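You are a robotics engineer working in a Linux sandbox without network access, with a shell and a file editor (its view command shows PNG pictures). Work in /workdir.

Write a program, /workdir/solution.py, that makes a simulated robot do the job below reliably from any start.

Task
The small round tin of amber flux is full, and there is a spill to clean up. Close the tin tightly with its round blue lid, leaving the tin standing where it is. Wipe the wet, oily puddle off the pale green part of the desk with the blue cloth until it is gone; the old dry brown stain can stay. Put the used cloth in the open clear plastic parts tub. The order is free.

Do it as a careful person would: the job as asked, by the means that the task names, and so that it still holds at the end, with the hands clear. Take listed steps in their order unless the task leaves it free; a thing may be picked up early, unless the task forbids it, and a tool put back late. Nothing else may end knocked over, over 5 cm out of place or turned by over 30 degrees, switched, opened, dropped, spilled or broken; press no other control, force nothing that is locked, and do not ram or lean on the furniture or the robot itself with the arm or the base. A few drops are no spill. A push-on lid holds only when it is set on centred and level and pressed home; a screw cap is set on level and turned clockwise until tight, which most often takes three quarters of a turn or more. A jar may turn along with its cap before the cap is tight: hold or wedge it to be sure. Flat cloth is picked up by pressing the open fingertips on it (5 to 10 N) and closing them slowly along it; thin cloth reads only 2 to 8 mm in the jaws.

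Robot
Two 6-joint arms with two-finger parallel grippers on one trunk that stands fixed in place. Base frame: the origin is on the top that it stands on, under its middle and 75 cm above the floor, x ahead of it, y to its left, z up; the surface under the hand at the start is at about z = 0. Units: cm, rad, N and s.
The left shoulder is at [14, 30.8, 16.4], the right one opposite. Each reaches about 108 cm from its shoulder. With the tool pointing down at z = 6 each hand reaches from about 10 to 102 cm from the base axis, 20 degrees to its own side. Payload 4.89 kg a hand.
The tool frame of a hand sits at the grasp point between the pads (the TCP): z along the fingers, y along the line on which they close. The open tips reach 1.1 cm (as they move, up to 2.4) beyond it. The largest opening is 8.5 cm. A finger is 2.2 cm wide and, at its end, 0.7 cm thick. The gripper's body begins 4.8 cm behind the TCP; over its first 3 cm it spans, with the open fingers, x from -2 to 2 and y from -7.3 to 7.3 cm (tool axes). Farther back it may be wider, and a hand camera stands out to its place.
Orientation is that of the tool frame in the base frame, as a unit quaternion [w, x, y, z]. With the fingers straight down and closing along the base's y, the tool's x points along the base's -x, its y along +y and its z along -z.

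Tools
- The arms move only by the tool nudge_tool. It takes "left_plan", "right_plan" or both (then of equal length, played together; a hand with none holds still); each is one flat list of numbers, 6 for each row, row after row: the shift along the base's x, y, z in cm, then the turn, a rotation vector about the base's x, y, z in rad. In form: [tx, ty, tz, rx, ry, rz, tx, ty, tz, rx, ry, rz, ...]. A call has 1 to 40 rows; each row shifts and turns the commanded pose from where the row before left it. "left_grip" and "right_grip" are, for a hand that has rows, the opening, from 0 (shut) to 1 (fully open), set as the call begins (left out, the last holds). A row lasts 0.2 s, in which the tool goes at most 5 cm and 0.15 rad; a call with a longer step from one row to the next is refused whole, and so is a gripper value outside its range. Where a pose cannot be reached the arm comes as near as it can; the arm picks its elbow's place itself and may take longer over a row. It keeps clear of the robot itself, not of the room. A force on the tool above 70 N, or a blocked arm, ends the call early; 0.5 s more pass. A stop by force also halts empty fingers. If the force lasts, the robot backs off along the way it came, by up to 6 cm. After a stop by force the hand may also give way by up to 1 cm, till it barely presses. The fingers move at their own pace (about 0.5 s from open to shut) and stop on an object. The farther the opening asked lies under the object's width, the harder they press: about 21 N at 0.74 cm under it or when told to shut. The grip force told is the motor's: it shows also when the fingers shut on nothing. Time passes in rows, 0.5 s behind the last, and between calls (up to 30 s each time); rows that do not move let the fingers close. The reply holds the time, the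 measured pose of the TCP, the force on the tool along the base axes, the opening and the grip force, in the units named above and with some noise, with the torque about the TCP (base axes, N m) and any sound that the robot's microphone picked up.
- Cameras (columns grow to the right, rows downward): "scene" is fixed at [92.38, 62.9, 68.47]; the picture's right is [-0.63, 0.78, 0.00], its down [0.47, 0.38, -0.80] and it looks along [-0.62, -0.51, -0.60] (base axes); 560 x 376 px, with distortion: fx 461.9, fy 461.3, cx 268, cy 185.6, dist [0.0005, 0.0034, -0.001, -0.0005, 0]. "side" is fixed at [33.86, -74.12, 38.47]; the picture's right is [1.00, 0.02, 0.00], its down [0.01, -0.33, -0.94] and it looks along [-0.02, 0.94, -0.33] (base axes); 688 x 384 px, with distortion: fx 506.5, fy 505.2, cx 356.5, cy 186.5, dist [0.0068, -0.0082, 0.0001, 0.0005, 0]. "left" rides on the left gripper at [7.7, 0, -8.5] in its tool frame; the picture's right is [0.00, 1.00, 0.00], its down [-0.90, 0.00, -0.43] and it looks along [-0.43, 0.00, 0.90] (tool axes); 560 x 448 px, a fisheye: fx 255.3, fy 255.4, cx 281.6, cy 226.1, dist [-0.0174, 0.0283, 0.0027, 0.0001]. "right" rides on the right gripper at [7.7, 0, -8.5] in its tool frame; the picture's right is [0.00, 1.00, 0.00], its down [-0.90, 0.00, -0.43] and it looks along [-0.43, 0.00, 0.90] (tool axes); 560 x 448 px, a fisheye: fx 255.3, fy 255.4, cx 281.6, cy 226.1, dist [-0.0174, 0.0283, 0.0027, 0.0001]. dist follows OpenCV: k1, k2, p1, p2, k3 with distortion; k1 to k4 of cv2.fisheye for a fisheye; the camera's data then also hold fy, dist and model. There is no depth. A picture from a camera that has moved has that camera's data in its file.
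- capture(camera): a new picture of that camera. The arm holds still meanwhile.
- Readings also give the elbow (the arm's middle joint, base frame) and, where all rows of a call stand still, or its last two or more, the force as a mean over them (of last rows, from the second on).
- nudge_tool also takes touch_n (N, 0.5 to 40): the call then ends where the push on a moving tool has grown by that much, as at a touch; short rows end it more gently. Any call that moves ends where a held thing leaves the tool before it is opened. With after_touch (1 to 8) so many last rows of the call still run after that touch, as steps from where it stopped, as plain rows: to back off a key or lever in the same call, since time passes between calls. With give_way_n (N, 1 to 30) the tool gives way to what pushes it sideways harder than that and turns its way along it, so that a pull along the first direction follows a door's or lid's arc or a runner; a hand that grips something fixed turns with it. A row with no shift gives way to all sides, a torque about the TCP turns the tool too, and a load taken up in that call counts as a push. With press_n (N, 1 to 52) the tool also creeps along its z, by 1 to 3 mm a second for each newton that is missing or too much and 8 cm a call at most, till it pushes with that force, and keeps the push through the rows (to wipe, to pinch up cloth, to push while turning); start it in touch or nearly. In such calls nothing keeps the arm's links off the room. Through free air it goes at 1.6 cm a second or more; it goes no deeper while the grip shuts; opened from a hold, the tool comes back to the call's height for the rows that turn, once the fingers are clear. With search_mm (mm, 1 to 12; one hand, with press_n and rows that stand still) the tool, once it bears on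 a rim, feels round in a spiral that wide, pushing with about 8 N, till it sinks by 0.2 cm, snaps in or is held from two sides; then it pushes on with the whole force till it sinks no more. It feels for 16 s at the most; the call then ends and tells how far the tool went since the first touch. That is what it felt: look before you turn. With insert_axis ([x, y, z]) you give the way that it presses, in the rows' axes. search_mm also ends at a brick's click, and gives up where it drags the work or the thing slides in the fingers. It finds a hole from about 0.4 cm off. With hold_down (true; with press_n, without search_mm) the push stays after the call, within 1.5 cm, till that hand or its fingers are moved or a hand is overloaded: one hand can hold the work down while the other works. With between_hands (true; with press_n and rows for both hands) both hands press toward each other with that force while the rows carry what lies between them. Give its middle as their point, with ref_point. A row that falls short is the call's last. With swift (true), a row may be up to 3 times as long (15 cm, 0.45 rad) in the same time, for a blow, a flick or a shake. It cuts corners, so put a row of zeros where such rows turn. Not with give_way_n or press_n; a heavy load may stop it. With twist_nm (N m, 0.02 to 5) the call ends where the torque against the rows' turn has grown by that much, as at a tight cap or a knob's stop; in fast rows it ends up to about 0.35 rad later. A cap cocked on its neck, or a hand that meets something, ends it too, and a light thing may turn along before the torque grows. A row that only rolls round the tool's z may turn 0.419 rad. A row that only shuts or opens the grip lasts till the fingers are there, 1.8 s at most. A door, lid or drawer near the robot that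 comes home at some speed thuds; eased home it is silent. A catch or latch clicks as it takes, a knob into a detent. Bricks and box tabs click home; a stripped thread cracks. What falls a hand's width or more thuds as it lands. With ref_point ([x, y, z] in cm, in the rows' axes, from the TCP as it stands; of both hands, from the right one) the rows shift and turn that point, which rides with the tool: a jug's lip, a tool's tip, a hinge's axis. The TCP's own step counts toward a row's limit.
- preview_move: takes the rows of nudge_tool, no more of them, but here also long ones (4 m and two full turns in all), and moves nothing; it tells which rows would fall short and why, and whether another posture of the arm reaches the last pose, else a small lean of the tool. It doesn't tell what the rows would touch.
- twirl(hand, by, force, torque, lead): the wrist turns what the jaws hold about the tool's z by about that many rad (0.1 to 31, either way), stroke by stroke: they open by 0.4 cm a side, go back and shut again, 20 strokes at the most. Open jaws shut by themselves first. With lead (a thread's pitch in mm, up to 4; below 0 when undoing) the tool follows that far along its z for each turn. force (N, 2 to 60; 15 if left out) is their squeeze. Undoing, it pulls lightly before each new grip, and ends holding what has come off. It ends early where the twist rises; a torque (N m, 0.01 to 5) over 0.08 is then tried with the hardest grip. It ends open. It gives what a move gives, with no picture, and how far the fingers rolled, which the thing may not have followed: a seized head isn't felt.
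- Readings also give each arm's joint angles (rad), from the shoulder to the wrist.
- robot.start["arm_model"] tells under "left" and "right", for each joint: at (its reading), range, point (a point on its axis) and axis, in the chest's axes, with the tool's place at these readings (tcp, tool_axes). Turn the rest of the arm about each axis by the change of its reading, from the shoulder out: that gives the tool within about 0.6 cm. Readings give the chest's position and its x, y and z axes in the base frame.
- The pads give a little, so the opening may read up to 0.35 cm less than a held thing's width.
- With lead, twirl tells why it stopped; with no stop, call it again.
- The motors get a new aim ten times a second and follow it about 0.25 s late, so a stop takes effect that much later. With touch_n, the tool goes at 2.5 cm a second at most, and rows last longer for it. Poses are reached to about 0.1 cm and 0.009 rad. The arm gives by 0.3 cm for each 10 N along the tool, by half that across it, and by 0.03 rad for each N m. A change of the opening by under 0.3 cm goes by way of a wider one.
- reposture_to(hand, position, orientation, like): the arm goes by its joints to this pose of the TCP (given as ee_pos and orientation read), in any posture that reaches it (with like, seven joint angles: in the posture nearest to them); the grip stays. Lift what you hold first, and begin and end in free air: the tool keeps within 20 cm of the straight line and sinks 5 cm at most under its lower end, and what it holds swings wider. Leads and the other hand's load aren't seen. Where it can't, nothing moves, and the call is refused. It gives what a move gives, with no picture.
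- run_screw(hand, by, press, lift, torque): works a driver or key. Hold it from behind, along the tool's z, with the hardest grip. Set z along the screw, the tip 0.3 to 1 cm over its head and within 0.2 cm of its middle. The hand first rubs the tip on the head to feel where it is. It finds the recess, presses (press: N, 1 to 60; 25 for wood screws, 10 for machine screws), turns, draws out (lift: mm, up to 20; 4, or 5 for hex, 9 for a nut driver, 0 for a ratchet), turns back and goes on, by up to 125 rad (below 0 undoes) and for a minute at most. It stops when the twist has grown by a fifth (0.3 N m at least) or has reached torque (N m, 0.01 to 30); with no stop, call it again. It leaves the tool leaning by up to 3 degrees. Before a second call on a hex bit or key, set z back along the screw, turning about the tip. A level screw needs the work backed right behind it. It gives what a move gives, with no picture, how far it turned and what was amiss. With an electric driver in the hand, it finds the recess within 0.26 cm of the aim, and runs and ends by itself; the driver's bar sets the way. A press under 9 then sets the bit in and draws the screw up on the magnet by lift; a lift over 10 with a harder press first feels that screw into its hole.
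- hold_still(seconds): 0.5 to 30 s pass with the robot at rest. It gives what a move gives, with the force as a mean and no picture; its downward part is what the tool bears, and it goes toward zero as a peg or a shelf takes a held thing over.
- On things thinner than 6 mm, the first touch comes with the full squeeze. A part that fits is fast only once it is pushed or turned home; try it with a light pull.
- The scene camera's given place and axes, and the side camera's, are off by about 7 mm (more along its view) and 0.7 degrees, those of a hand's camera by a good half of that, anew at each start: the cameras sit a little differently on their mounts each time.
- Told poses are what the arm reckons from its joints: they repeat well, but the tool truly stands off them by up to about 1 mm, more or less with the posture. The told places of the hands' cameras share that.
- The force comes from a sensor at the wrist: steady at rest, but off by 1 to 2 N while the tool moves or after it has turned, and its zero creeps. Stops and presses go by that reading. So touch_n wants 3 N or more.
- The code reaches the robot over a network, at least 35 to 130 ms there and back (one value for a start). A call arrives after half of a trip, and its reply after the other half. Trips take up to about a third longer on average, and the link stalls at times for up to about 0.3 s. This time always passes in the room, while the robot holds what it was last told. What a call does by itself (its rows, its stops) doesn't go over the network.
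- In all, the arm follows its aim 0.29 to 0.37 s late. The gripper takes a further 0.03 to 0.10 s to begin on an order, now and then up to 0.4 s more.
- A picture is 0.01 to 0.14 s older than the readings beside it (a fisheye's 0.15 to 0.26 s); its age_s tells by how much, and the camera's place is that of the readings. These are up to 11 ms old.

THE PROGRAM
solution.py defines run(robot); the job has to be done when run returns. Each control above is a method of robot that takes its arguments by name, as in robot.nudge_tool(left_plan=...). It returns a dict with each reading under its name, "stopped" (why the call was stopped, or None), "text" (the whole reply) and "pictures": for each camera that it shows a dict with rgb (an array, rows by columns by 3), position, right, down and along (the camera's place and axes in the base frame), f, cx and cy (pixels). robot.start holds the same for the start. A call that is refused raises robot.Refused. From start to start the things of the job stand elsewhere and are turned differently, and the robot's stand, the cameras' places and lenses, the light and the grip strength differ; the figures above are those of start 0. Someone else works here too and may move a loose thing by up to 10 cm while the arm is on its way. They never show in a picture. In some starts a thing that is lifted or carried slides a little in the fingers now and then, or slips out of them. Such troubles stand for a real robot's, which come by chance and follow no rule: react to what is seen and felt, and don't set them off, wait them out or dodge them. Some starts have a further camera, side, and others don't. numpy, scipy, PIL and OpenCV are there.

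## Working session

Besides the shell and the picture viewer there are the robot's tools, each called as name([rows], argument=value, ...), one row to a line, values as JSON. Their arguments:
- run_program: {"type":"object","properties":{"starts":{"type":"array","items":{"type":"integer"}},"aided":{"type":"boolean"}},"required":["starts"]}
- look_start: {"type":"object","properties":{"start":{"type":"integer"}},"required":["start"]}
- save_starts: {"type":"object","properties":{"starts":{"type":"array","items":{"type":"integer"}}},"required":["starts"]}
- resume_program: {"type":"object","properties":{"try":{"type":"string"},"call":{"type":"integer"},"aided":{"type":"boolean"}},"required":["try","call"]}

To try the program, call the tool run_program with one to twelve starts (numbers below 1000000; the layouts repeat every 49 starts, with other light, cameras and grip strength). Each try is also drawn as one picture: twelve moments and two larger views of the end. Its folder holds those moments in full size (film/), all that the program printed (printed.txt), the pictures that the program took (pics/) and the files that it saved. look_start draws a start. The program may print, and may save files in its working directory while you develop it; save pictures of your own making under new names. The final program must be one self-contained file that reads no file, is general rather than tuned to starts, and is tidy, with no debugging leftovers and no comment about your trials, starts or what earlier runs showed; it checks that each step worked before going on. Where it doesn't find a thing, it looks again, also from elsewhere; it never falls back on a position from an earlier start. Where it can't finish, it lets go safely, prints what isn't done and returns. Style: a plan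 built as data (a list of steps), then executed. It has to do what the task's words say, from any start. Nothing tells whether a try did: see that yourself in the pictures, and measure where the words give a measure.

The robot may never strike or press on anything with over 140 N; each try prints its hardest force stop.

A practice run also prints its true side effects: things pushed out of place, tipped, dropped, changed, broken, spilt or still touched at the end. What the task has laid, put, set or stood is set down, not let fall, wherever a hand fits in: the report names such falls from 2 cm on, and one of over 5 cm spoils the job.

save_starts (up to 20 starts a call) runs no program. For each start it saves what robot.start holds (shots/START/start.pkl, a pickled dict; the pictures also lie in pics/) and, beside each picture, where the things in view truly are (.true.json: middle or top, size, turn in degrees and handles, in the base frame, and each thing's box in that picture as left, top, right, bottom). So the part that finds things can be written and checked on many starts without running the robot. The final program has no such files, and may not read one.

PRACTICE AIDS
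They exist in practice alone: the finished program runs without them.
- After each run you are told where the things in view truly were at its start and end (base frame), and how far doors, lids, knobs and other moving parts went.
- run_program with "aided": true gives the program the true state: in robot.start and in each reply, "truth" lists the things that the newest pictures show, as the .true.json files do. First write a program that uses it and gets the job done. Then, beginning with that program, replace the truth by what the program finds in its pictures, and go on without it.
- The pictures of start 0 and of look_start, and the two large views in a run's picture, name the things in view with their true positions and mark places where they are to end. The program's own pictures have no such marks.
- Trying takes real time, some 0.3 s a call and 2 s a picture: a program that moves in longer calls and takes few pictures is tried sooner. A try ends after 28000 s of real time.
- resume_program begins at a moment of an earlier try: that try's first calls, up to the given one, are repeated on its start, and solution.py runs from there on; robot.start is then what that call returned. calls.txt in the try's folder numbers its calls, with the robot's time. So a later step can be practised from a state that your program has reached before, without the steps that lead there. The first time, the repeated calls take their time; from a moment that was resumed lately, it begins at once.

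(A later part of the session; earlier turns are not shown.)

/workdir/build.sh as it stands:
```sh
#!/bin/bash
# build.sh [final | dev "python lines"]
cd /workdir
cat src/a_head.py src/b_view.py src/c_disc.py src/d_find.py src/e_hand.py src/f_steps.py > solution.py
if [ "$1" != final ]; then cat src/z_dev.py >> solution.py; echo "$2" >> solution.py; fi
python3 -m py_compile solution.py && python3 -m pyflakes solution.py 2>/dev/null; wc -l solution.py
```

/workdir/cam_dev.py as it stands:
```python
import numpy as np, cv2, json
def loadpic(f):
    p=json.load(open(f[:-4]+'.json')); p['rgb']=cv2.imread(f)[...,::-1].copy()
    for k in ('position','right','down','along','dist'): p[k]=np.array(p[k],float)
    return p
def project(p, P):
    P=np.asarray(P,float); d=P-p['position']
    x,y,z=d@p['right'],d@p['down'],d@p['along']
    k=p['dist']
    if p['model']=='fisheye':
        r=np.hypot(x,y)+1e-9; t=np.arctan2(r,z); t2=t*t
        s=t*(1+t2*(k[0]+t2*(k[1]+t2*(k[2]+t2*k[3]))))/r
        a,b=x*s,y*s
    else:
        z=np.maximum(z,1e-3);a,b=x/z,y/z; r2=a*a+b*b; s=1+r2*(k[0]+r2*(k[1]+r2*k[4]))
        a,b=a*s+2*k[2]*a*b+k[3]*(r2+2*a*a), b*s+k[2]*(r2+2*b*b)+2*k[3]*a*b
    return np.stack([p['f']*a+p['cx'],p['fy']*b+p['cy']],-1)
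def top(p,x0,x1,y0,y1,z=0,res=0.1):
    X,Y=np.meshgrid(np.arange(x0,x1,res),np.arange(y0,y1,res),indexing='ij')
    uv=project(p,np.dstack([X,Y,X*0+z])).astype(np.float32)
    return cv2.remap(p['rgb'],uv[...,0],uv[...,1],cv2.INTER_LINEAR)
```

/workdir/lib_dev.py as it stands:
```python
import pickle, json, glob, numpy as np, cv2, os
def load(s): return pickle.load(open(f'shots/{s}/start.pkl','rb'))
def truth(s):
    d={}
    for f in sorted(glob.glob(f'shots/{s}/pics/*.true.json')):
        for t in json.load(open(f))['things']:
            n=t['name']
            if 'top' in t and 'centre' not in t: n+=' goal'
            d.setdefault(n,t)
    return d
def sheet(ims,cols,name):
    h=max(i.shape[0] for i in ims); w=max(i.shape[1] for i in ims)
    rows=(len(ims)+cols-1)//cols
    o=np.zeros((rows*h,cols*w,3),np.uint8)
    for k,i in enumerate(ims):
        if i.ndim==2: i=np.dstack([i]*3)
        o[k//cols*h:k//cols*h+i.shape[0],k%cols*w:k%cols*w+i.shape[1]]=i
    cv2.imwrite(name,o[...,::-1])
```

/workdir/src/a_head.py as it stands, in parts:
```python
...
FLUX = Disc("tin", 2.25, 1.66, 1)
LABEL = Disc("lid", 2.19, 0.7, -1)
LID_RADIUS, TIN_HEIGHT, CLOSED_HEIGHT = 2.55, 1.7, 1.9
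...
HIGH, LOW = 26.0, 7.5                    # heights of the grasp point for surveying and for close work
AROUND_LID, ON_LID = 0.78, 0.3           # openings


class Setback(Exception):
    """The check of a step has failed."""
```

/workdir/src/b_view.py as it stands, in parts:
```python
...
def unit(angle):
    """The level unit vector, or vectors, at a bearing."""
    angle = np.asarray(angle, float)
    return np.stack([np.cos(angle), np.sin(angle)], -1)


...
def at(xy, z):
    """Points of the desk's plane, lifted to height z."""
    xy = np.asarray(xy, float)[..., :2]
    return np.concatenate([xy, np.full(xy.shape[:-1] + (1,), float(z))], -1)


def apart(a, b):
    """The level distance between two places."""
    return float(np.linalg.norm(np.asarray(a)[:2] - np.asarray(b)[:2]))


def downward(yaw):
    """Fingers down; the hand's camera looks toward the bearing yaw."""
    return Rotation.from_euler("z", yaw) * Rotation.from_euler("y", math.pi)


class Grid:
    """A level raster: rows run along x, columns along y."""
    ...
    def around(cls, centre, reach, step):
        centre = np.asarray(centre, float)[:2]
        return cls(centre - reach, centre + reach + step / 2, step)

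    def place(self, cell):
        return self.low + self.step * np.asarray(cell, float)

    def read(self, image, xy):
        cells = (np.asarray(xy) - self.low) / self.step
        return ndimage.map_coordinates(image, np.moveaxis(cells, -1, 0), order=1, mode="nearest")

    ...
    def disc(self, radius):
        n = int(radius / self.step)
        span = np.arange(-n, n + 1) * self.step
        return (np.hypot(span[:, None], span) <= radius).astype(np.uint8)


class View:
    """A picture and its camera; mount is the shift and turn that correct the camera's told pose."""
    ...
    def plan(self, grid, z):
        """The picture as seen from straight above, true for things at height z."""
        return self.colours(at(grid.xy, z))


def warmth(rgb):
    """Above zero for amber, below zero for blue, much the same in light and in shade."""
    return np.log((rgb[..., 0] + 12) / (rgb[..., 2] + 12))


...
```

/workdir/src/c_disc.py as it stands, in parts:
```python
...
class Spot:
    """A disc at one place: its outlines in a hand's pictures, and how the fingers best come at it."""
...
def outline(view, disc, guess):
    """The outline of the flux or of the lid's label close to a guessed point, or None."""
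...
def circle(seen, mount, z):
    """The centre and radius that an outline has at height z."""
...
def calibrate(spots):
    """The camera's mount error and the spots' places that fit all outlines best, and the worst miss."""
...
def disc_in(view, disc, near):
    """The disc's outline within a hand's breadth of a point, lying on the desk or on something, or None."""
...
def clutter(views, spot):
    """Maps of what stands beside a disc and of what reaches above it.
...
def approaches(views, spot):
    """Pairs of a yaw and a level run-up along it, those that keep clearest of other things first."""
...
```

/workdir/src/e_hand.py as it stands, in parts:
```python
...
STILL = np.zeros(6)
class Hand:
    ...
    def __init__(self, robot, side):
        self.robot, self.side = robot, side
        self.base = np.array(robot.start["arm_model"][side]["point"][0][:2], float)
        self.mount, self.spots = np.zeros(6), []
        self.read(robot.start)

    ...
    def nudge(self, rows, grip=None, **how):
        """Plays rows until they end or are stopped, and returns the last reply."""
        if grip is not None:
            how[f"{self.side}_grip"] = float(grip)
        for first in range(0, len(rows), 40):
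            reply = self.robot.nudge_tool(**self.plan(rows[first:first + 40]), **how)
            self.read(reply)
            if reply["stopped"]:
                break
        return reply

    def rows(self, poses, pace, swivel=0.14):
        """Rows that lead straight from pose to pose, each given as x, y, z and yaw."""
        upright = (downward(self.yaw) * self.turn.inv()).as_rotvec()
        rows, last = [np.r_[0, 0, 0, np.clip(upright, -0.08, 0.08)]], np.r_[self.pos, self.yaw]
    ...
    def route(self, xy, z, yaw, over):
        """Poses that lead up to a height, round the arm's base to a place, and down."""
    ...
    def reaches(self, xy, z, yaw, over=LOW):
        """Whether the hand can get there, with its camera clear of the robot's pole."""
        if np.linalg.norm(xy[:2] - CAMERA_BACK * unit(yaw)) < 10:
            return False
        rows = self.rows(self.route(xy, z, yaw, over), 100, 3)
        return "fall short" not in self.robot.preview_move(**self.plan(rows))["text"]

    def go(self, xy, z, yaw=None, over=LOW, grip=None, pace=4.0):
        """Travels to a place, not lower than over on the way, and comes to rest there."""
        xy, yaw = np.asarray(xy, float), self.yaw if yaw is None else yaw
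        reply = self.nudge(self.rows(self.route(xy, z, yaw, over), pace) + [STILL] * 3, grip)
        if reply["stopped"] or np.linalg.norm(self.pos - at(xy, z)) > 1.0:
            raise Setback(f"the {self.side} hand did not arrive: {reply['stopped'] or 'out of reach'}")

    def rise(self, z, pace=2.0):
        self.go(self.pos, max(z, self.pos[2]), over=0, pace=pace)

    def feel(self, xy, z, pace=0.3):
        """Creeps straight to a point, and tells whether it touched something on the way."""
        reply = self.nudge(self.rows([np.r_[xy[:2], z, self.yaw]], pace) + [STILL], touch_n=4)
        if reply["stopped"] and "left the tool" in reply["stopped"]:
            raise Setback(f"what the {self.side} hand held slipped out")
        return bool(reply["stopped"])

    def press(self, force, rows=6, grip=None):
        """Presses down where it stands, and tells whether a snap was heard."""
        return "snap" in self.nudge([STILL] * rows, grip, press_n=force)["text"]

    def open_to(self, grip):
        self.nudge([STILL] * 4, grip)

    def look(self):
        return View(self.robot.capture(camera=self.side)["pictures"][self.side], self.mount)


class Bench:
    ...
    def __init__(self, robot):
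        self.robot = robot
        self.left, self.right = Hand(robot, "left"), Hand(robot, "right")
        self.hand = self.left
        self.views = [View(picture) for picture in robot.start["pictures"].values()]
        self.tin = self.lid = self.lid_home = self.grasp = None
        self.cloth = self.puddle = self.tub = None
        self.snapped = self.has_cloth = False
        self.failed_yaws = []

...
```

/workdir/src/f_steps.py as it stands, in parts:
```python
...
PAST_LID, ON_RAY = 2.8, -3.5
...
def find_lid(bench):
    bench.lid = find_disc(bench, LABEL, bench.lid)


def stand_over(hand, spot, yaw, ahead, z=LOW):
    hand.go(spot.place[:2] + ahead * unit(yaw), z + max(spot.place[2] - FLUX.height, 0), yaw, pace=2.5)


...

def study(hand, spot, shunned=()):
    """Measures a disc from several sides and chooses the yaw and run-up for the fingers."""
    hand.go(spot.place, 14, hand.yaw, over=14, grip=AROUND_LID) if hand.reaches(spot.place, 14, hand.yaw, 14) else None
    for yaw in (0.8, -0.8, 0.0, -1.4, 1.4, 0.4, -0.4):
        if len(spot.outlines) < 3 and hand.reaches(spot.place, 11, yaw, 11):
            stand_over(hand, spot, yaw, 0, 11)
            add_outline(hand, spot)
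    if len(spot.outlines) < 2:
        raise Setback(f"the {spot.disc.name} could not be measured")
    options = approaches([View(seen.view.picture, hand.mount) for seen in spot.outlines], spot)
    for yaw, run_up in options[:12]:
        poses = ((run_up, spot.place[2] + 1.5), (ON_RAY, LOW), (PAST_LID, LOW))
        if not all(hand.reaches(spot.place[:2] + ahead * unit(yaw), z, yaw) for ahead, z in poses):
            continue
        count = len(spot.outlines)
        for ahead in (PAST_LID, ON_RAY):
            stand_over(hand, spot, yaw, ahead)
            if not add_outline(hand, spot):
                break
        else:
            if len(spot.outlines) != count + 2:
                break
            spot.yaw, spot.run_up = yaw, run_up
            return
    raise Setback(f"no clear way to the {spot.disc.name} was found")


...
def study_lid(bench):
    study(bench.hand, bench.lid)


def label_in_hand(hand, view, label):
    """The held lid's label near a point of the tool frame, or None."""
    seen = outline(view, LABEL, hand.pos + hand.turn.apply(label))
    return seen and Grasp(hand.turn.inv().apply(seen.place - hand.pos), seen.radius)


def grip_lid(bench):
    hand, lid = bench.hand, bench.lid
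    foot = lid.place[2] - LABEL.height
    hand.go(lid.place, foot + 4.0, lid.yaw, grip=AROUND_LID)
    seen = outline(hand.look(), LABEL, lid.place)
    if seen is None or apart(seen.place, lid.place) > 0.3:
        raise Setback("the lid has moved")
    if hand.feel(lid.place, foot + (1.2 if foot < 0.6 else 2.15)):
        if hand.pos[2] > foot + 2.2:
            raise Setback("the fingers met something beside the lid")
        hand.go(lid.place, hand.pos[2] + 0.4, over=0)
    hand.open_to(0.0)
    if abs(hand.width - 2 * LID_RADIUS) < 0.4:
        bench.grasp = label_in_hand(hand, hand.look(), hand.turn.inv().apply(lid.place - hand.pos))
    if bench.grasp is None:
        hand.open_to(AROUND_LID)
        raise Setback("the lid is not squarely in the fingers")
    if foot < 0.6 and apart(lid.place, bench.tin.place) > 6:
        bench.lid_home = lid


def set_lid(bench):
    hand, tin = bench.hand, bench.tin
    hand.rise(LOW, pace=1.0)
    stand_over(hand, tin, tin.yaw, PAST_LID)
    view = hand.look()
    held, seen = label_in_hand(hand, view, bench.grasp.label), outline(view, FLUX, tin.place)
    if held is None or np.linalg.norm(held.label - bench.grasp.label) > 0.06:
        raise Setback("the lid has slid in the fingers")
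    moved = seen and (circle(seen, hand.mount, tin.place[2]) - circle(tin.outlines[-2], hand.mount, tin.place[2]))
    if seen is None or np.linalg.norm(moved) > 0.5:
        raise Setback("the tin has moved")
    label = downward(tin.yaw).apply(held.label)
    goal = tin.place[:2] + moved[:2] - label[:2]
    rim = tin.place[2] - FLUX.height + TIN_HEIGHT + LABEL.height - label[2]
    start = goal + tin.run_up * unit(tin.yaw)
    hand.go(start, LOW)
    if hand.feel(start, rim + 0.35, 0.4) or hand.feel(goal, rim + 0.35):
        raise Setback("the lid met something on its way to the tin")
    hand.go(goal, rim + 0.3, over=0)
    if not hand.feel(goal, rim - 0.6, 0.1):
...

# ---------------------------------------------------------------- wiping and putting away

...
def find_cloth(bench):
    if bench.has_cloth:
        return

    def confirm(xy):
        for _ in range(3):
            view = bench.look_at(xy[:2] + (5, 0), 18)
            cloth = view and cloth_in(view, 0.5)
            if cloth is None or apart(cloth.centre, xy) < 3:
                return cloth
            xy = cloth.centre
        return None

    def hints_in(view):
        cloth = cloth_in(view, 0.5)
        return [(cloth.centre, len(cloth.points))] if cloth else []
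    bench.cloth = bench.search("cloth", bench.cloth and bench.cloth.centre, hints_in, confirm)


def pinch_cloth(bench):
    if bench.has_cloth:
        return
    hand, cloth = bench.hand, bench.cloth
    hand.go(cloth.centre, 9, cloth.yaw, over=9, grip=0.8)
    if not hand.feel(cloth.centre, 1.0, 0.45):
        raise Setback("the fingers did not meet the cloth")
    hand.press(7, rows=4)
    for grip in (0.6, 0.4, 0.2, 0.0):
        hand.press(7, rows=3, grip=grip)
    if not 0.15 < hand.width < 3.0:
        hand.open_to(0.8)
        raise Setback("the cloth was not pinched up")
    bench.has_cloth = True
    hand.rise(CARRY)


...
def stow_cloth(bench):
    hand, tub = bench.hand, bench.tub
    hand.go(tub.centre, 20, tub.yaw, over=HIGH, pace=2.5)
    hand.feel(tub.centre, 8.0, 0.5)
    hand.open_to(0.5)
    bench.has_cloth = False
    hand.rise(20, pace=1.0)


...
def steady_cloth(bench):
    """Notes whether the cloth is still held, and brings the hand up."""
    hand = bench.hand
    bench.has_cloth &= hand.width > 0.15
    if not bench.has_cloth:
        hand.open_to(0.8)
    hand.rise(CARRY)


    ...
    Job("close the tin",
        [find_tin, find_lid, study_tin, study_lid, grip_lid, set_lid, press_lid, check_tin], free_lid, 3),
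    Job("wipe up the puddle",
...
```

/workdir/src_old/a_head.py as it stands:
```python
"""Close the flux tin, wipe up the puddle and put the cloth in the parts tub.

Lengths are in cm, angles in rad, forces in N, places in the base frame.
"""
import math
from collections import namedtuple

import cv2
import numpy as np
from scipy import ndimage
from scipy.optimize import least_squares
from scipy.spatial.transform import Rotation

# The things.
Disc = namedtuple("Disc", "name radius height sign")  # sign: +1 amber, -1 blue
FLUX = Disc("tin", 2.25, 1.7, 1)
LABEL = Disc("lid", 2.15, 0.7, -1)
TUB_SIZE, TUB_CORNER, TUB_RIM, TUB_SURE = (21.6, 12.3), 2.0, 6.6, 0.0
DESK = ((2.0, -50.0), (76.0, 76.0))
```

```bash
cd /workdir && ls runs/010_start18; cut -c1-230 runs/010_start18/log.txt | head -100
```

```text
calls.txt
film
film.png
log.txt
pics
printed.txt
solution.py
      TRUE flux tin [34.7, 17.6, 0.9] 0
      TRUE microfibre cloth [45.7, 45.2, 0.3] [[56.8, 35.2, 0.3], [56.0, 55.6, 0.3], [35.4, 54.8, 0.3], [36.2, 34.4, 0.4]] 0.4
      TRUE clear parts tub [41.9, -13.8, 4.1] 0
      TRUE flux tin lid [45.0, 15.0, 0.3] 0
== find_tin
1 4.2 r 16  [62.03, -36.0, 30.08] F [0.1, 0.3, 0.4] w 8.53 0.1  
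3 8.7 l 18  [34.27, 17.79, 20.06] F [-0.1, -0.3, 0.3] w 8.53 0.0  
      TRUE cordless soldering iron [30.4, 0.0, 3.4] 0
4 capture left pic 1
== find_lid
6 11.9 l 9  [44.74, 14.77, 19.96] F [-0.1, -0.2, 0.4] w 8.53 0.1  
7 capture left pic 2
== study_tin
9 14.9 l 10 {'left_grip': 0.78} [34.39, 17.41, 14.01] F [0.1, -0.5, 0.7] w 6.64 0.1  
11 18.1 l 12  [34.39, 17.52, 10.99] F [0.6, -2.0, 1.3] w 6.64 0.1  
12 capture left pic 3
    calibrate (array([-0.  ,  0.01, -0.06]), [[34.62, 17.29, 1.66]], 0.002)
14 22.7 l 18  [34.6, 17.28, 10.99] F [-1.1, 2.2, 0.3] w 6.64 0.1  
15 capture left pic 4
    calibrate (array([0.09, 0.28, 0.04]), [[34.78, 17.6, 1.66]], 0.003)
17 26.0 l 12  [34.82, 17.53, 10.98] F [-0.3, -0.3, 0.7] w 6.64 0.1  
18 capture left pic 5
    calibrate (array([0.09, 0.28, 0.03]), [[34.78, 17.6, 1.66]], 0.003)
    approaches [(0, -3.0), (15, -3.0), (-15, -3.0), (-30, -3.0), (30, -3.0)]
22 29.1 l 8  [37.53, 17.65, 7.51] F [-0.4, -0.3, 0.4] w 6.64 0.0  
23 capture left pic 6
    calibrate (array([ 0.11,  0.19, -0.27]), [[34.79, 17.6, 1.66]], 0.015)
24 31.8 l 9  [31.32, 17.62, 7.52] F [0.2, -0.3, 0.7] w 6.64 0.1  
25 capture left pic 7
    calibrate (array([ 0.12,  0.12, -0.05]), [[34.78, 17.6, 1.66]], 0.018)
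== study_lid
27 35.0 l 11 {'left_grip': 0.78} [44.69, 14.82, 14.01] F [-0.8, -0.2, 0.6] w 6.64 0.0  
29 38.2 l 12  [44.63, 14.91, 11.01] F [0.7, -2.4, 1.0] w 6.64 0.0  
30 capture left pic 8
    calibrate (array([ 0.12,  0.12, -0.05]), [[34.78, 17.6, 1.66], [45.11, 15.01, 0.7]], 0.018)
32 42.8 l 18  [45.12, 15.05, 10.99] F [-1.4, 1.6, 0.3] w 6.64 0.0  
33 capture left pic 9
    calibrate (array([ 0.12,  0.12, -0.05]), [[34.78, 17.6, 1.66], [45.1, 15.01, 0.7]], 0.018)
35 46.2 l 12  [45.16, 15.0, 10.98] F [-0.4, -0.3, 0.3] w 6.64 0.1  
36 capture left pic 10
    calibrate (array([ 0.12,  0.12, -0.05]), [[34.79, 17.6, 1.66], [45.09, 15.01, 0.7]], 0.022)
    approaches [(0, 0.0), (-15, 0.0), (15, 0.0), (-30, 0.0), (30, 0.0)]
40 49.2 l 8  [47.87, 14.98, 7.55] F [-0.4, 0.0, 0.6] w 6.64 0.1  
41 capture left pic 11
    calibrate (array([ 0.12,  0.11, -0.05]), [[34.78, 17.6, 1.66], [45.09, 15.01, 0.7]], 0.023)
42 51.9 l 9  [41.6, 15.04, 7.48] F [0.0, -0.5, 0.2] w 6.64 0.1  
43 capture left pic 12
    calibrate (array([ 0.12,  0.12, -0.06]), [[34.78, 17.6, 1.66], [45.09, 15.01, 0.7]], 0.022)
== grip_lid
44 54.2 l 7 {'left_grip': 0.78} [45.1, 15.03, 3.99] F [-0.2, -0.1, 0.4] w 6.64 0.0  
45 capture left pic 13
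46 57.2 l 12 {'touch_n': 4} [45.13, 14.98, 1.73] F [0.1, 0.0, 0.9] w 6.64 0.0 stopped in row 11 (left hand): the force on the tool changed by as muc 
47 59.3 l 7  [45.1, 14.98, 2.16] F [0.0, 0.1, -0.2] w 6.64 0.0  
48 61.0 l 4 {'left_grip': 0.0} [45.1, 14.98, 2.16] F [0.0, 0.2, -0.3] w 5.12 40.9  
      TRUE flux tin lid [45.0, 15.0, 0.4] 0
49 capture left pic 14
    label_in_hand ([0.012, 0.054, 1.463], np.float64(2.203))
== set_lid
50 64.2 l 12  [45.04, 15.01, 7.46] F [0.0, 0.3, -0.9] w 5.12 40.7  
      TRUE flux tin lid [44.9, 15.0, 5.6] 0
51 66.9 l 10  [37.6, 17.63, 7.45] F [0.2, 0.2, 0.1] w 5.12 41.1  
      TRUE flux tin lid [37.5, 17.6, 5.7] 1
52 capture left pic 15
    label_in_hand ([-0.022, 0.048, 1.463], np.float64(2.208))
53 69.4 l 8  [31.83, 17.58, 7.57] F [0.5, 0.1, -0.8] w 5.12 41.2  
      TRUE flux tin lid [31.7, 17.6, 5.8] 1
54 72.3 l 11 {'touch_n': 4} [31.71, 17.59, 4.21] F [-0.6, 0.0, 0.5] w 5.12 41.8  
      TRUE flux tin lid [31.6, 17.6, 2.4] 1
55 75.6 l 13 {'touch_n': 4} [34.74, 17.54, 4.19] F [-0.2, 0.2, 0.0] w 5.12 40.3  
      TRUE flux tin lid [34.6, 17.6, 2.4] 0
56 77.7 l 7  [34.82, 17.6, 4.2] F [0.1, 0.4, -0.4] w 5.12 40.8  
      TRUE flux tin lid [34.7, 17.6, 2.4] 1
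57 79.7 l 12 {'touch_n': 4} [34.7, 17.59, 3.86] F [0.1, -0.1, 0.7] w 5.12 40.9 stopped in row 7 (left hand): the force on the tool changed by as much 
      TRUE flux tin lid [34.6, 17.6, 2.1] 1
58 82.5 l 10 {'press_n': 16} [34.81, 17.59, 3.32] F [-1.4, -0.2, 14.8] w 5.12 40.2  ['heard: snap']
      TRUE flux tin [34.7, 17.6, 0.8] 0
      TRUE flux tin lid [34.7, 17.6, 1.5] 0
59 84.6 l 4 {'left_grip': 0.78} [34.82, 17.59, 3.32] F [0.3, -0.1, 0.5] w 6.68 0.1  
      TRUE flux tin [34.7, 17.6, 0.9] 0
      TRUE flux tin lid [34.7, 17.6, 1.6] 0
60 87.3 l 10  [34.68, 17.65, 5.26] F [0.4, 0.2, -0.9] w 6.68 0.1  
== press_lid
61 89.0 l 4 {'left_grip': 0.3} [34.68, 17.65, 5.26] F [0.4, -0.1, -0.7] w 2.56 0.0  
62 91.7 l 12 {'touch_n': 4} [34.8, 17.66, 4.27] F [0.3, 0.0, 1.5] w 2.56 0.0 stopped in row 9 (left hand): the force on the tool changed by as much 
63 94.4 l 10 {'press_n': 28} [34.96, 17.53, 4.2] F [-1.5, 0.5, 27.6] w 2.32 7.8  
      TRUE flux tin [34.8, 17.6, 0.8] 0
      TRUE flux tin lid [34.8, 17.6, 1.5] 0
64 96.1 l 11  [34.7, 17.63, 4.53] F [-0.3, -0.5, 0.8] w 2.52 0.1 stopped in row 6 (left hand): the held thing left the tool; the comman 
      TRUE flux tin [34.7, 17.6, 0.9] 0
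      TRUE flux tin lid [34.7, 17.6, 1.6] 0
!! FAILED
== free_lid
65 98.4 l 8  [34.75, 17.58, 7.58] F [0.2, -0.3, 0.3] w 2.52 0.1  
66 100.3 l 4 {'left_grip': 0.78} [34.75, 17.58, 7.57] F [-0.1, -0.2, 0.4] w 6.68 0.1  
== find_tin
68 103.4 l 10  [34.78, 17.67, 20.03] F [-0.4, -0.3, 0.0] w 6.68 0.1  
69 capture left pic 16
71 107.0 l 13  [34.8, 17.62, 20.0] F [-1.1, 1.7, 0.4] w 6.68 0.0  
72 capture left pic 17
74 111.0 l 15  [67.74, 5.71, 19.94] F [-0.5, -0.3, 0.4] w 6.68 0.1  
```

```bash
cd /workdir && sed -n '/== find_puddle/,$p' runs/010_start18/log.txt | cut -c1-200 | grep -v "puddles_in\|cloth_in None"; cat > t_clut.py <<'E'
import sys
from lib_dev import *
from cam_dev import loadpic
for f in ('a_head','b_view','c_disc','d_find'): exec(open(f'src/{f}.py').read())
def case(run,side,idx,disc,guess):
    fs=sorted(glob.glob(f'runs/{run}/pics/*{side}.png'))
    P=[loadpic(fs[i]) for i in idx]
    sp=Spot(disc,at(guess,disc.height)); sp.outlines=[disc_in(View(p),disc,sp.place) for p in P]
    m,pl,e=calibrate([sp]); sp.place=pl[0]
    V=[View(p,m) for p in P]
    g,b,a=clutter(V,sp)
    print(run,disc.name,sp.place.round(2),[(round(math.degrees(y)),r) for y,r in approaches(V,sp)[:8]], 'beside',(b.sum()*.01).round(2),'above',(a.sum()*.01).round(2))
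    ims=[v.plan(g,sp.place[2])[0].astype(np.uint8) for v in V]
    o=np.dstack([a*255,b*255,b*0]).astype(np.uint8); cv2.circle(o,(80,80),25,(0,0,255),1)
    return ims+[o]
if __name__=='__main__':
    ims=case('010_start18','left',(3,4,5),FLUX,(34.7,17.6))+case('010_start18','left',(8,9,10),LABEL,(45,15))
    sheet([cv2.resize(i,None,fx=1.6,fy=1.6) for i in ims],4,'v/clut.png')
E
python3 t_clut.py
```

```text
== find_puddle
138 202.7 l 11  [44.46, 25.78, 15.99] F [-0.3, -0.2, 0.8] w 6.68 0.1  
139 capture left pic 38
== find_cloth
    cloth_in (array([45.75, 45.  ]), 0.02, 420)
    cloth_in (array([47.75, 42.5 ]), 0.07, 289)
    cloth_in (array([46., 45.]), 0.02, 419)
    cloth_in (array([41.5, 45. ]), -1.57, 242)
    cloth_in (array([46.5, 44.5]), 0.02, 392)
    cloth_in (array([44.25, 45.25]), 0.0, 351)
141 206.2 l 12  [50.72, 45.0, 18.0] F [-0.2, -0.7, 0.6] w 6.68 0.1  
142 capture left pic 39
    cloth_in (array([45.75, 45.25]), 0.06, 421)
== pinch_cloth
143 208.9 l 9 {'left_grip': 0.8} [45.72, 45.25, 9.08] F [0.3, -0.3, 1.2] w 6.8 0.1  
144 213.2 l 20 {'touch_n': 4} [45.8, 45.27, 2.03] F [-0.5, -0.2, 2.5] w 6.8 0.1 stopped in row 19 (left hand): the force on the tool changed by as muc 
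      TRUE microfibre cloth [45.8, 45.2, 0.3] [[56.8, 35.2, 0.3], [56.0, 55.6, 0.3], [35.4, 54.8, 0.3], [36.2, 34.4, 0.4]] 0.4
145 214.7 l 4 {'press_n': 7} [45.82, 45.26, 1.97] F [-1.8, -0.8, 6.4] w 6.85 1.3  
146 216.4 l 3 {'press_n': 7, 'left_grip': 0.6} [45.83, 45.26, 2.41] F [2.3, -1.0, 6.2] w 4.91 1.8  
      TRUE microfibre cloth [45.8, 45.1, 0.3] [[56.3, 35.2, 0.3], [55.6, 55.5, 0.3], [36.0, 54.8, 0.3], [36.9, 34.5, 0.4]] 1.1
147 218.1 l 3 {'press_n': 7, 'left_grip': 0.4} [45.85, 45.26, 2.61] F [1.4, -0.2, 5.6] w 3.36 1.3  
      TRUE microfibre cloth [45.8, 45.1, 0.5] [[55.9, 35.4, 0.3], [55.3, 55.0, 0.3], [36.5, 54.6, 0.3], [37.4, 34.7, 0.4]] 2.1
148 219.8 l 3 {'press_n': 7, 'left_grip': 0.2} [45.83, 45.27, 2.73] F [1.5, -0.6, 5.9] w 1.36 1.2  
      TRUE microfibre cloth [45.9, 45.1, 0.7] [[55.0, 35.8, 0.4], [54.5, 54.7, 0.3], [37.6, 54.6, 0.3], [38.1, 35.1, 0.4]] 3.0
149 225.9 l 3 {'press_n': 7, 'left_grip': 0.0} [45.84, 45.26, 2.72] F [-1.5, -0.7, 6.6] w 0.69 22.8  
      TRUE microfibre cloth [45.8, 45.2, 0.7] [[54.6, 35.9, 0.4], [54.3, 54.7, 0.3], [38.0, 54.5, 0.3], [38.3, 35.1, 0.4]] 3.2
150 229.7 l 15  [45.77, 45.24, 18.74] F [-0.1, -0.1, -1.3] w 0.69 22.0  
      TRUE microfibre cloth [46.0, 44.7, 12.7] [[51.7, 39.9, 7.7], [52.4, 47.5, 6.5], [40.1, 46.2, 6.1], [43.2, 38.9, 7.2]] 18.2
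== wipe
151 234.2 l 19  [44.45, 25.82, 5.96] F [-1.3, 2.3, -0.5] w 0.64 21.6  
      TRUE microfibre cloth [44.7, 25.5, 2.0] [[43.5, 17.3, 0.3], [49.7, 21.5, 0.6], [40.8, 30.3, 0.3], [37.7, 23.7, 0.3]] 5.4
152 236.6 l 14 {'touch_n': 4} [44.5, 25.78, 3.86] F [-0.3, -0.4, 2.2] w 0.64 20.9 stopped in row 9 (left hand): the force on the tool changed by as much 
      TRUE microfibre cloth [44.7, 25.4, 1.3] [[43.5, 17.4, 0.3], [49.7, 21.5, 0.5], [40.7, 30.3, 0.3], [37.8, 23.6, 0.3]] 3.9
153 245.3 l 40 {'press_n': 6} [48.04, 27.54, 3.44] F [-0.1, -2.7, 5.4] w 0.64 21.1  
      TRUE microfibre cloth [48.6, 27.0, 0.9] [[56.1, 20.2, 0.3], [60.0, 26.6, 0.3], [42.7, 37.4, 0.3], [41.4, 23.5, 0.3]] 3.0
154 253.6 l 38 {'press_n': 6} [44.61, 25.71, 3.4] F [1.0, -2.6, 6.2] w 0.64 21.4  
      TRUE microfibre cloth [45.5, 25.7, 0.9] [[54.2, 20.0, 0.3], [56.8, 26.4, 0.3], [40.7, 36.7, 0.3], [37.5, 22.9, 0.4]] 2.9
155 257.1 l 14  [44.43, 25.79, 18.79] F [-0.2, -0.2, -1.6] w 0.64 21.0  
      TRUE microfibre cloth [44.1, 25.2, 12.7] [[43.0, 18.1, 7.9], [50.4, 21.2, 7.1], [41.6, 31.6, 6.7], [37.2, 24.4, 7.5]] 18.3
== check_desk
156 260.9 l 15  [48.54, 45.82, 19.06] F [1.3, -2.1, -0.6] w 0.69 21.4  
      TRUE microfibre cloth [48.6, 45.3, 12.8] [[52.3, 39.8, 7.7], [55.9, 47.6, 7.3], [42.8, 47.7, 6.7], [43.4, 40.1, 7.8]] 18.5
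157 capture left pic 40
      TRUE microfibre cloth [48.7, 45.3, 12.8] [[53.0, 40.0, 7.7], [55.8, 47.5, 7.3], [42.9, 47.7, 6.7], [43.8, 39.8, 7.8]] 18.5
== find_cloth
== pinch_cloth
== find_tub
158 266.5 l 23  [46.99, 7.9, 25.93] F [0.9, -1.9, -0.4] w 0.69 21.1  
      TRUE microfibre cloth [47.1, 7.5, 19.7] [[51.4, 2.2, 14.6], [54.2, 9.2, 14.1], [41.4, 10.5, 13.7], [42.2, 2.1, 14.6]] 25.4
159 capture left pic 41
      TRUE microfibre cloth [47.1, 7.5, 19.7] [[50.6, 2.1, 14.5], [54.1, 9.4, 14.1], [41.5, 10.6, 13.6], [42.0, 2.3, 14.6]] 25.4
    tub_in Tub(centre=array([ 42.  , -13.75]), yaw=np.float64(0.5934119456780721), score=0.9406773636980754)
== stow_cloth
160 271.3 l 17  [41.96, -13.82, 20.04] F [1.9, -3.3, 0.3] w 0.69 21.7  
      TRUE microfibre cloth [42.2, -14.0, 13.8] [[48.1, -16.9, 8.6], [47.1, -9.1, 8.1], [35.9, -14.0, 7.8], [40.1, -21.1, 8.7]] 19.5
161 277.4 l 27 {'touch_n': 4} [42.01, -13.82, 8.01] F [0.0, -0.2, 0.6] w 0.69 21.9  
      TRUE microfibre cloth [42.4, -13.0, 4.6] [[49.3, -14.9, 1.9], [46.5, -8.4, 2.0], [35.5, -14.1, 3.7], [38.4, -19.9, 4.4]] 7.5
162 279.1 l 4 {'left_grip': 0.5} [42.01, -13.82, 8.01] F [0.1, -0.7, -0.2] w 4.28 0.0  
      TRUE microfibre cloth [42.4, -12.9, 4.6] [[49.3, -14.9, 1.9], [46.7, -8.5, 2.3], [35.3, -14.2, 3.5], [38.4, -19.9, 4.4]] 8.0
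      TRUE clear parts tub [41.8, -13.8, 4.1] 0
163 283.4 l 18  [41.98, -13.81, 20.04] F [-0.5, -0.1, -0.9] w 4.28 0.1  
      TRUE microfibre cloth [42.4, -12.9, 4.6] [[49.3, -14.9, 1.9], [46.7, -8.5, 2.3], [35.3, -14.2, 3.5], [38.4, -19.9, 4.4]] 7.9
== check_tub
165 286.4 l 11  [47.01, -13.72, 22.03] F [-1.2, 1.5, -0.7] w 4.28 0.1  
166 capture left pic 42
    cloth_in (array([ 42.25, -13.25]), 0.72, 122)
010_start18 tin [34.78 17.6   1.66] [(0, -3.0), (15, -3.0), (-15, -3.0), (-30, -3.0), (30, -3.0), (-45, -3.0), (45, -3.0), (0, 0.0)] beside 15.95 above 13.21
010_start18 lid [45.09 15.01  0.7 ] [(0, 0.0), (-15, 0.0), (15, 0.0), (-30, 0.0), (30, 0.0), (-45, 0.0), (45, 0.0), (-60, 0.0)] beside 24.27 above 19.54
```

View /workdir/v/clut.png

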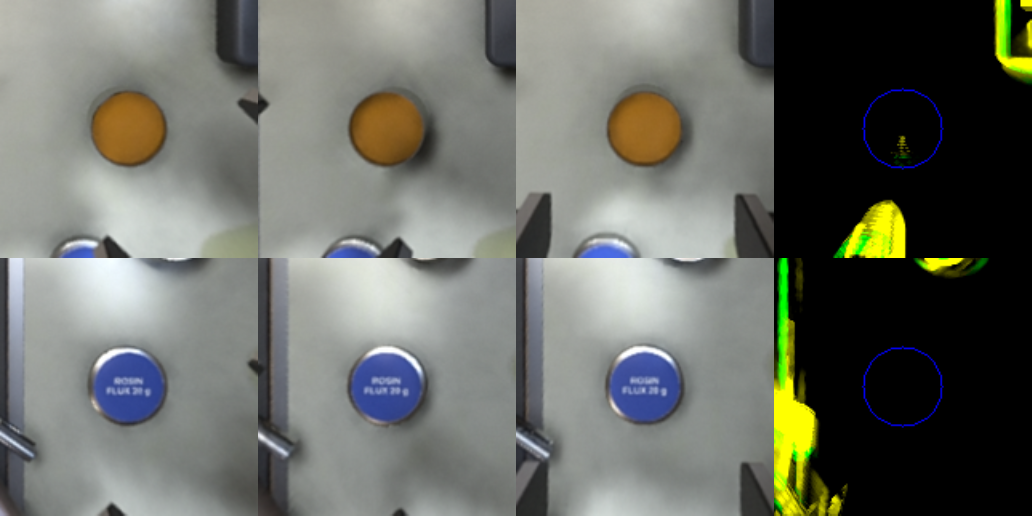

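View /workdir/runs/010_start18/film.png

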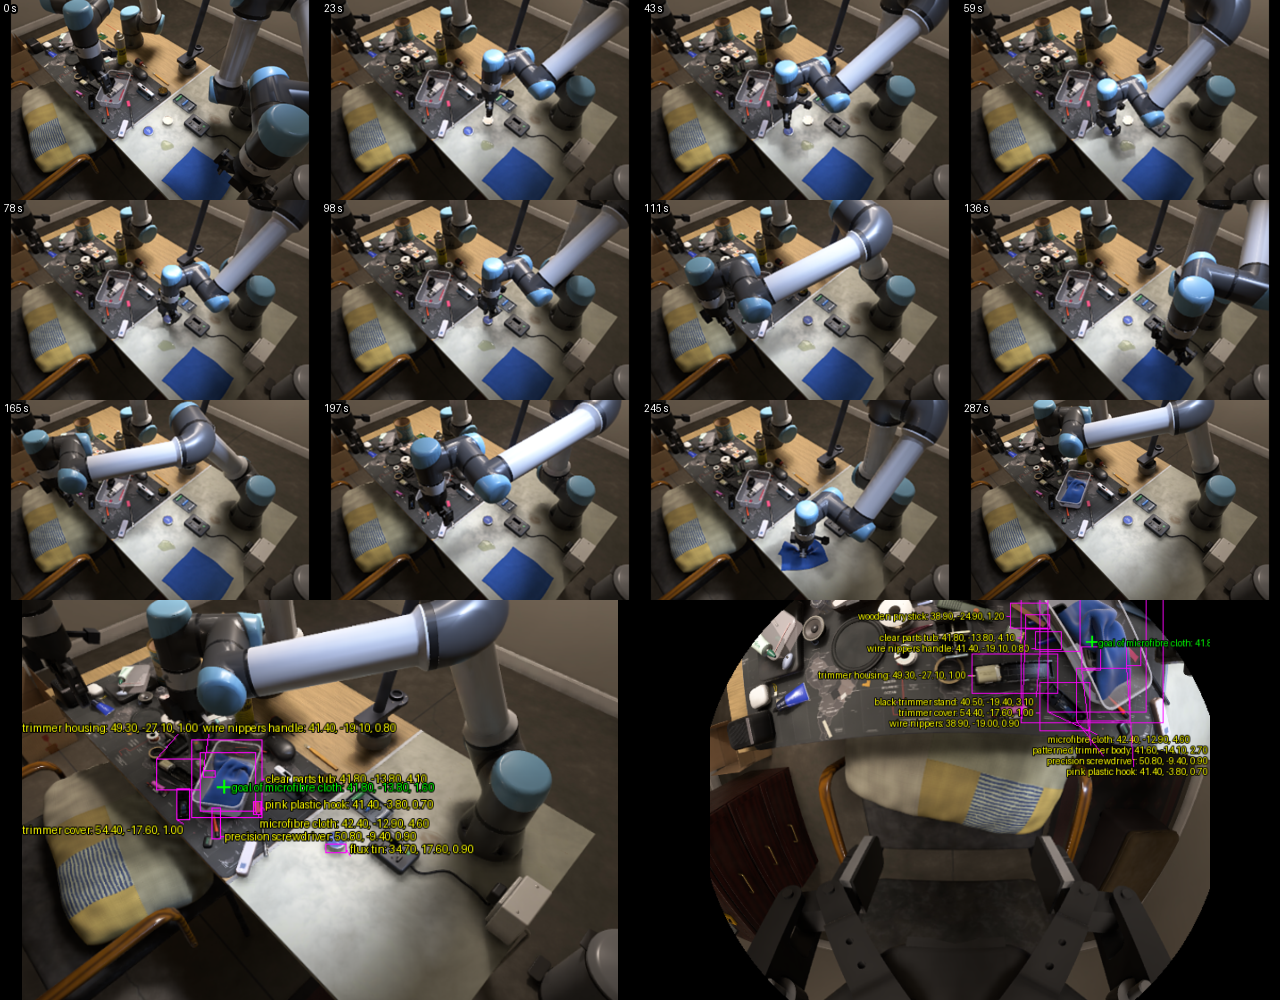

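```bash
cd /workdir && python3 - <<'E'
import re
def sub(f,a,b):
    s=open(f).read(); assert s.count(a)==1,(f,a,s.count(a)); open(f,'w').write(s.replace(a,b))
H='src/e_hand.py'; S='src/f_steps.py'
sub(H,"self.mount, self.spots = np.zeros(6), []","self.mount, self.spots, self.holding = np.zeros(6), [], None")
sub(H,'''            self.read(reply)
            if reply["stopped"]:
                break
        return reply
''','''            self.read(reply)
            if reply["stopped"]:
                break
        if self.holding and "left the tool" in (reply["stopped"] or ""):
            lost, self.holding = self.holding, None
            raise Setback(f"the {lost} slipped out of the fingers")
        return reply
''')
sub(H,'''        reply = self.nudge(self.rows(self.route(xy, z, yaw, over), pace) + [STILL] * 3, grip)
        if reply["stopped"] or''','''        for _ in range(2):  # lifting off what it pressed on, the robot stops as if it had lost it
            reply = self.nudge(self.rows(self.route(xy, z, yaw, over), pace) + [STILL] * 3, grip)
            if "left the tool" not in (reply["stopped"] or ""):
                break
        if reply["stopped"] or''')
sub(H,'''        reply = self.nudge(self.rows([np.r_[xy[:2], z, self.yaw]], pace) + [STILL], touch_n=4)
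        if reply["stopped"] and "left the tool" in reply["stopped"]:
            raise Setback(f"what the {self.side} hand held slipped out")
        return bool(reply["stopped"])
''','''        return bool(self.nudge(self.rows([np.r_[xy[:2], z, self.yaw]], pace) + [STILL], touch_n=4)["stopped"])
''')
sub(H,'''    def open_to(self, grip):
        self.nudge([STILL] * 4, grip)
''','''    def open_to(self, grip):
        self.holding = None
        self.nudge([STILL] * 4, grip)
''')
sub(H,"self.snapped = self.has_cloth = False\n        self.failed_yaws = []","self.closed = False")
s=open(S).read()
i=s.index('def grip_lid'); j=s.index('# ---------------------------------------------------------------- wiping')
s=s[:i]+'''def grip_lid(bench):
    hand, lid = bench.hand, bench.lid
    foot = lid.place[2] - LABEL.height
    hand.go(lid.place, foot + 4.0, lid.yaw, grip=AROUND_LID)
    seen = outline(hand.look(), LABEL, lid.place)
    if seen is None or apart(seen.place, lid.place) > 0.3:
        raise Setback("the lid has moved")
    if hand.feel(lid.place, foot + (1.2 if foot < 0.6 else 2.15)):
        if hand.pos[2] > foot + 2.2:
            raise Setback("the fingers met something beside the lid")
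        hand.go(lid.place, hand.pos[2] + 0.4, over=0)
    hand.open_to(0.0)
    bench.grasp = label_in_hand(hand, hand.look(), hand.turn.inv().apply(lid.place - hand.pos))
    if bench.grasp is None or abs(hand.width - 2 * LID_RADIUS) > 0.4:
        raise Setback("the lid is not squarely in the fingers")
    hand.holding = "lid"
    if foot < 0.6 and apart(lid.place, bench.tin.place) > 6:
        bench.lid_home = lid


def aim_lid(bench):
    """Carries the lid to the tin, looks at both once more, and works out where the hand must go."""
    hand, tin = bench.hand, bench.tin
    hand.rise(LOW, pace=1.0)
    stand_over(hand, tin, tin.yaw, PAST_LID)
    view = hand.look()
    held, seen = label_in_hand(hand, view, bench.grasp.label), outline(view, FLUX, tin.place)
    if held is None or np.linalg.norm(held.label - bench.grasp.label) > 0.08:
        raise Setback("the lid has slid in the fingers")
    moved = seen and (circle(seen, hand.mount, tin.place[2]) - circle(tin.outlines[-2], hand.mount, tin.place[2]))
    if seen is None or np.linalg.norm(moved) > 0.5:
        raise Setback("the tin has moved")
    rim = tin.place + (moved[0], moved[1], TIN_HEIGHT - FLUX.height)
    bench.goal = rim - downward(tin.yaw).apply(held.label) + (0, 0, LABEL.height)


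def set_lid(bench):
    hand, tin, goal = bench.hand, bench.tin, bench.goal
    start, hover = goal[:2] + tin.run_up * unit(tin.yaw), goal[2] + 0.35
    hand.go(start, LOW)
    if hand.feel(start, hover, 0.4) or (tin.run_up and hand.feel(goal, hover)):
        raise Setback("the lid met something on its way to the tin")
    aim = goal[:2]
    for _ in range(4):
        hand.go(aim, hover, over=0)
        if not hand.feel(aim, goal[2] - 0.6, 0.1):
            raise Setback("the lid did not meet the tin")
        if apart(hand.pos, goal) < 0.05:
            break
        aim = aim + 0.7 * (goal - hand.pos)[:2]
    hand.holding = None
    bench.closed = hand.press(16, rows=10)
    hand.open_to(AROUND_LID)
    hand.rise(hand.pos[2] + 2.5, pace=0.8)


def press_lid(bench):
    """Presses the lid home from above if it did not snap on in the fingers."""
    hand, tin = bench.hand, bench.tin
    if not bench.closed:
        foot = tin.place[2] - FLUX.height
        hand.open_to(ON_LID)
        if not hand.feel(tin.place, foot + CLOSED_HEIGHT + TIPS - 0.6, 0.2):
            raise Setback("the lid is not on the tin")
        bench.closed = hand.press(28, rows=10) or hand.pos[2] < foot + CLOSED_HEIGHT + TIPS + 0.15
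    hand.rise(LOW, pace=0.8)


def check_tin(bench):
    hand, tin = bench.hand, bench.tin
    hand.go(tin.place, LOW, grip=AROUND_LID)
    seen = disc_in(hand.look(), LABEL, tin.place + (0, 0, CLOSED_HEIGHT - FLUX.height))
    bench.closed &= seen is not None and apart(seen.place, tin.place) < 1.5
    if not bench.closed:
        raise Setback("the lid is not home on the tin")


def lay_lid_down(bench):
    hand, home = bench.hand, bench.lid_home or bench.lid
    hand.go(home.place, LOW, home.yaw, pace=2.5)
    hand.feel(home.place, home.place[2] + 0.6, 0.4)
    hand.open_to(AROUND_LID)
    hand.rise(LOW)
    bench.lid = home


def take_lid_off(bench):
    """Lifts a lid that lies loose on the tin, unless the tin comes up with it."""
    hand, lid = bench.hand, bench.lid
    study_lid(bench)
    grip_lid(bench)
    seat = hand.pos
    hand.go(seat[:2] + PAST_LID * unit(hand.yaw), seat[2] + 0.7, over=0, pace=0.5)
    if lid.place[2] > TIN_HEIGHT:
        rgb, _ = hand.look().plan(Grid.around(lid.place, 3, 0.2), FLUX.height)
        if (warmth(rgb) > 0.7).sum() < 75:
            hand.go(seat, seat[2], over=seat[2] + 0.7, pace=0.5)
            hand.open_to(AROUND_LID)
            hand.rise(LOW)
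            raise Setback("the lid is stuck on the tin")
    lay_lid_down(bench)


def free_lid(bench):
    """Leaves the lid lying on the desk and the hand empty."""
    hand = bench.hand
    if hand.holding:
        lay_lid_down(bench)
    hand.open_to(max(AROUND_LID, hand.width / 8.5))
    hand.rise(LOW)
    if bench.tin and bench.lid_home:
        find_lid(bench)
        if apart(bench.lid.place, bench.tin.place) < 4.6:
            take_lid_off(bench)


'''+s[j:]
s=s.replace("    if bench.has_cloth:\n","    if bench.hand.holding:\n").replace("    bench.has_cloth = True\n",'    hand.holding = "cloth"\n').replace("    bench.has_cloth = False\n","")
s=s.replace('''    bench.has_cloth &= hand.width > 0.15
    if not bench.has_cloth:
''','''    if not hand.holding or hand.width < 0.15:
''')
s=s.replace("grip_lid, set_lid, press_lid, check_tin], free_lid, 3)","grip_lid, aim_lid, set_lid, press_lid, check_tin],\n        free_lid, 4)")
s=s.replace('''    hand.go(spot.place, 14, hand.yaw, over=14, grip=AROUND_LID) if hand.reaches(spot.place, 14, hand.yaw, 14) else None
''','''    hand.open_to(AROUND_LID)
''').replace("def study(hand, spot, shunned=()):","def study(hand, spot):")
open(S,'w').write(s)
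sub('src/a_head.py',"AROUND_LID, ON_LID = 0.78, 0.3           # openings","AROUND_LID, ON_LID = 0.78, 0.3           # openings\nTIPS = 2.35                              # how far the fingertips reach past the grasp point when on the lid")
sub(H,"self.lid_home = self.grasp = None","self.lid_home = self.grasp = self.goal = None")
E
./build.sh dev "_ONLY=[0]"
```

```text
998 solution.py
```

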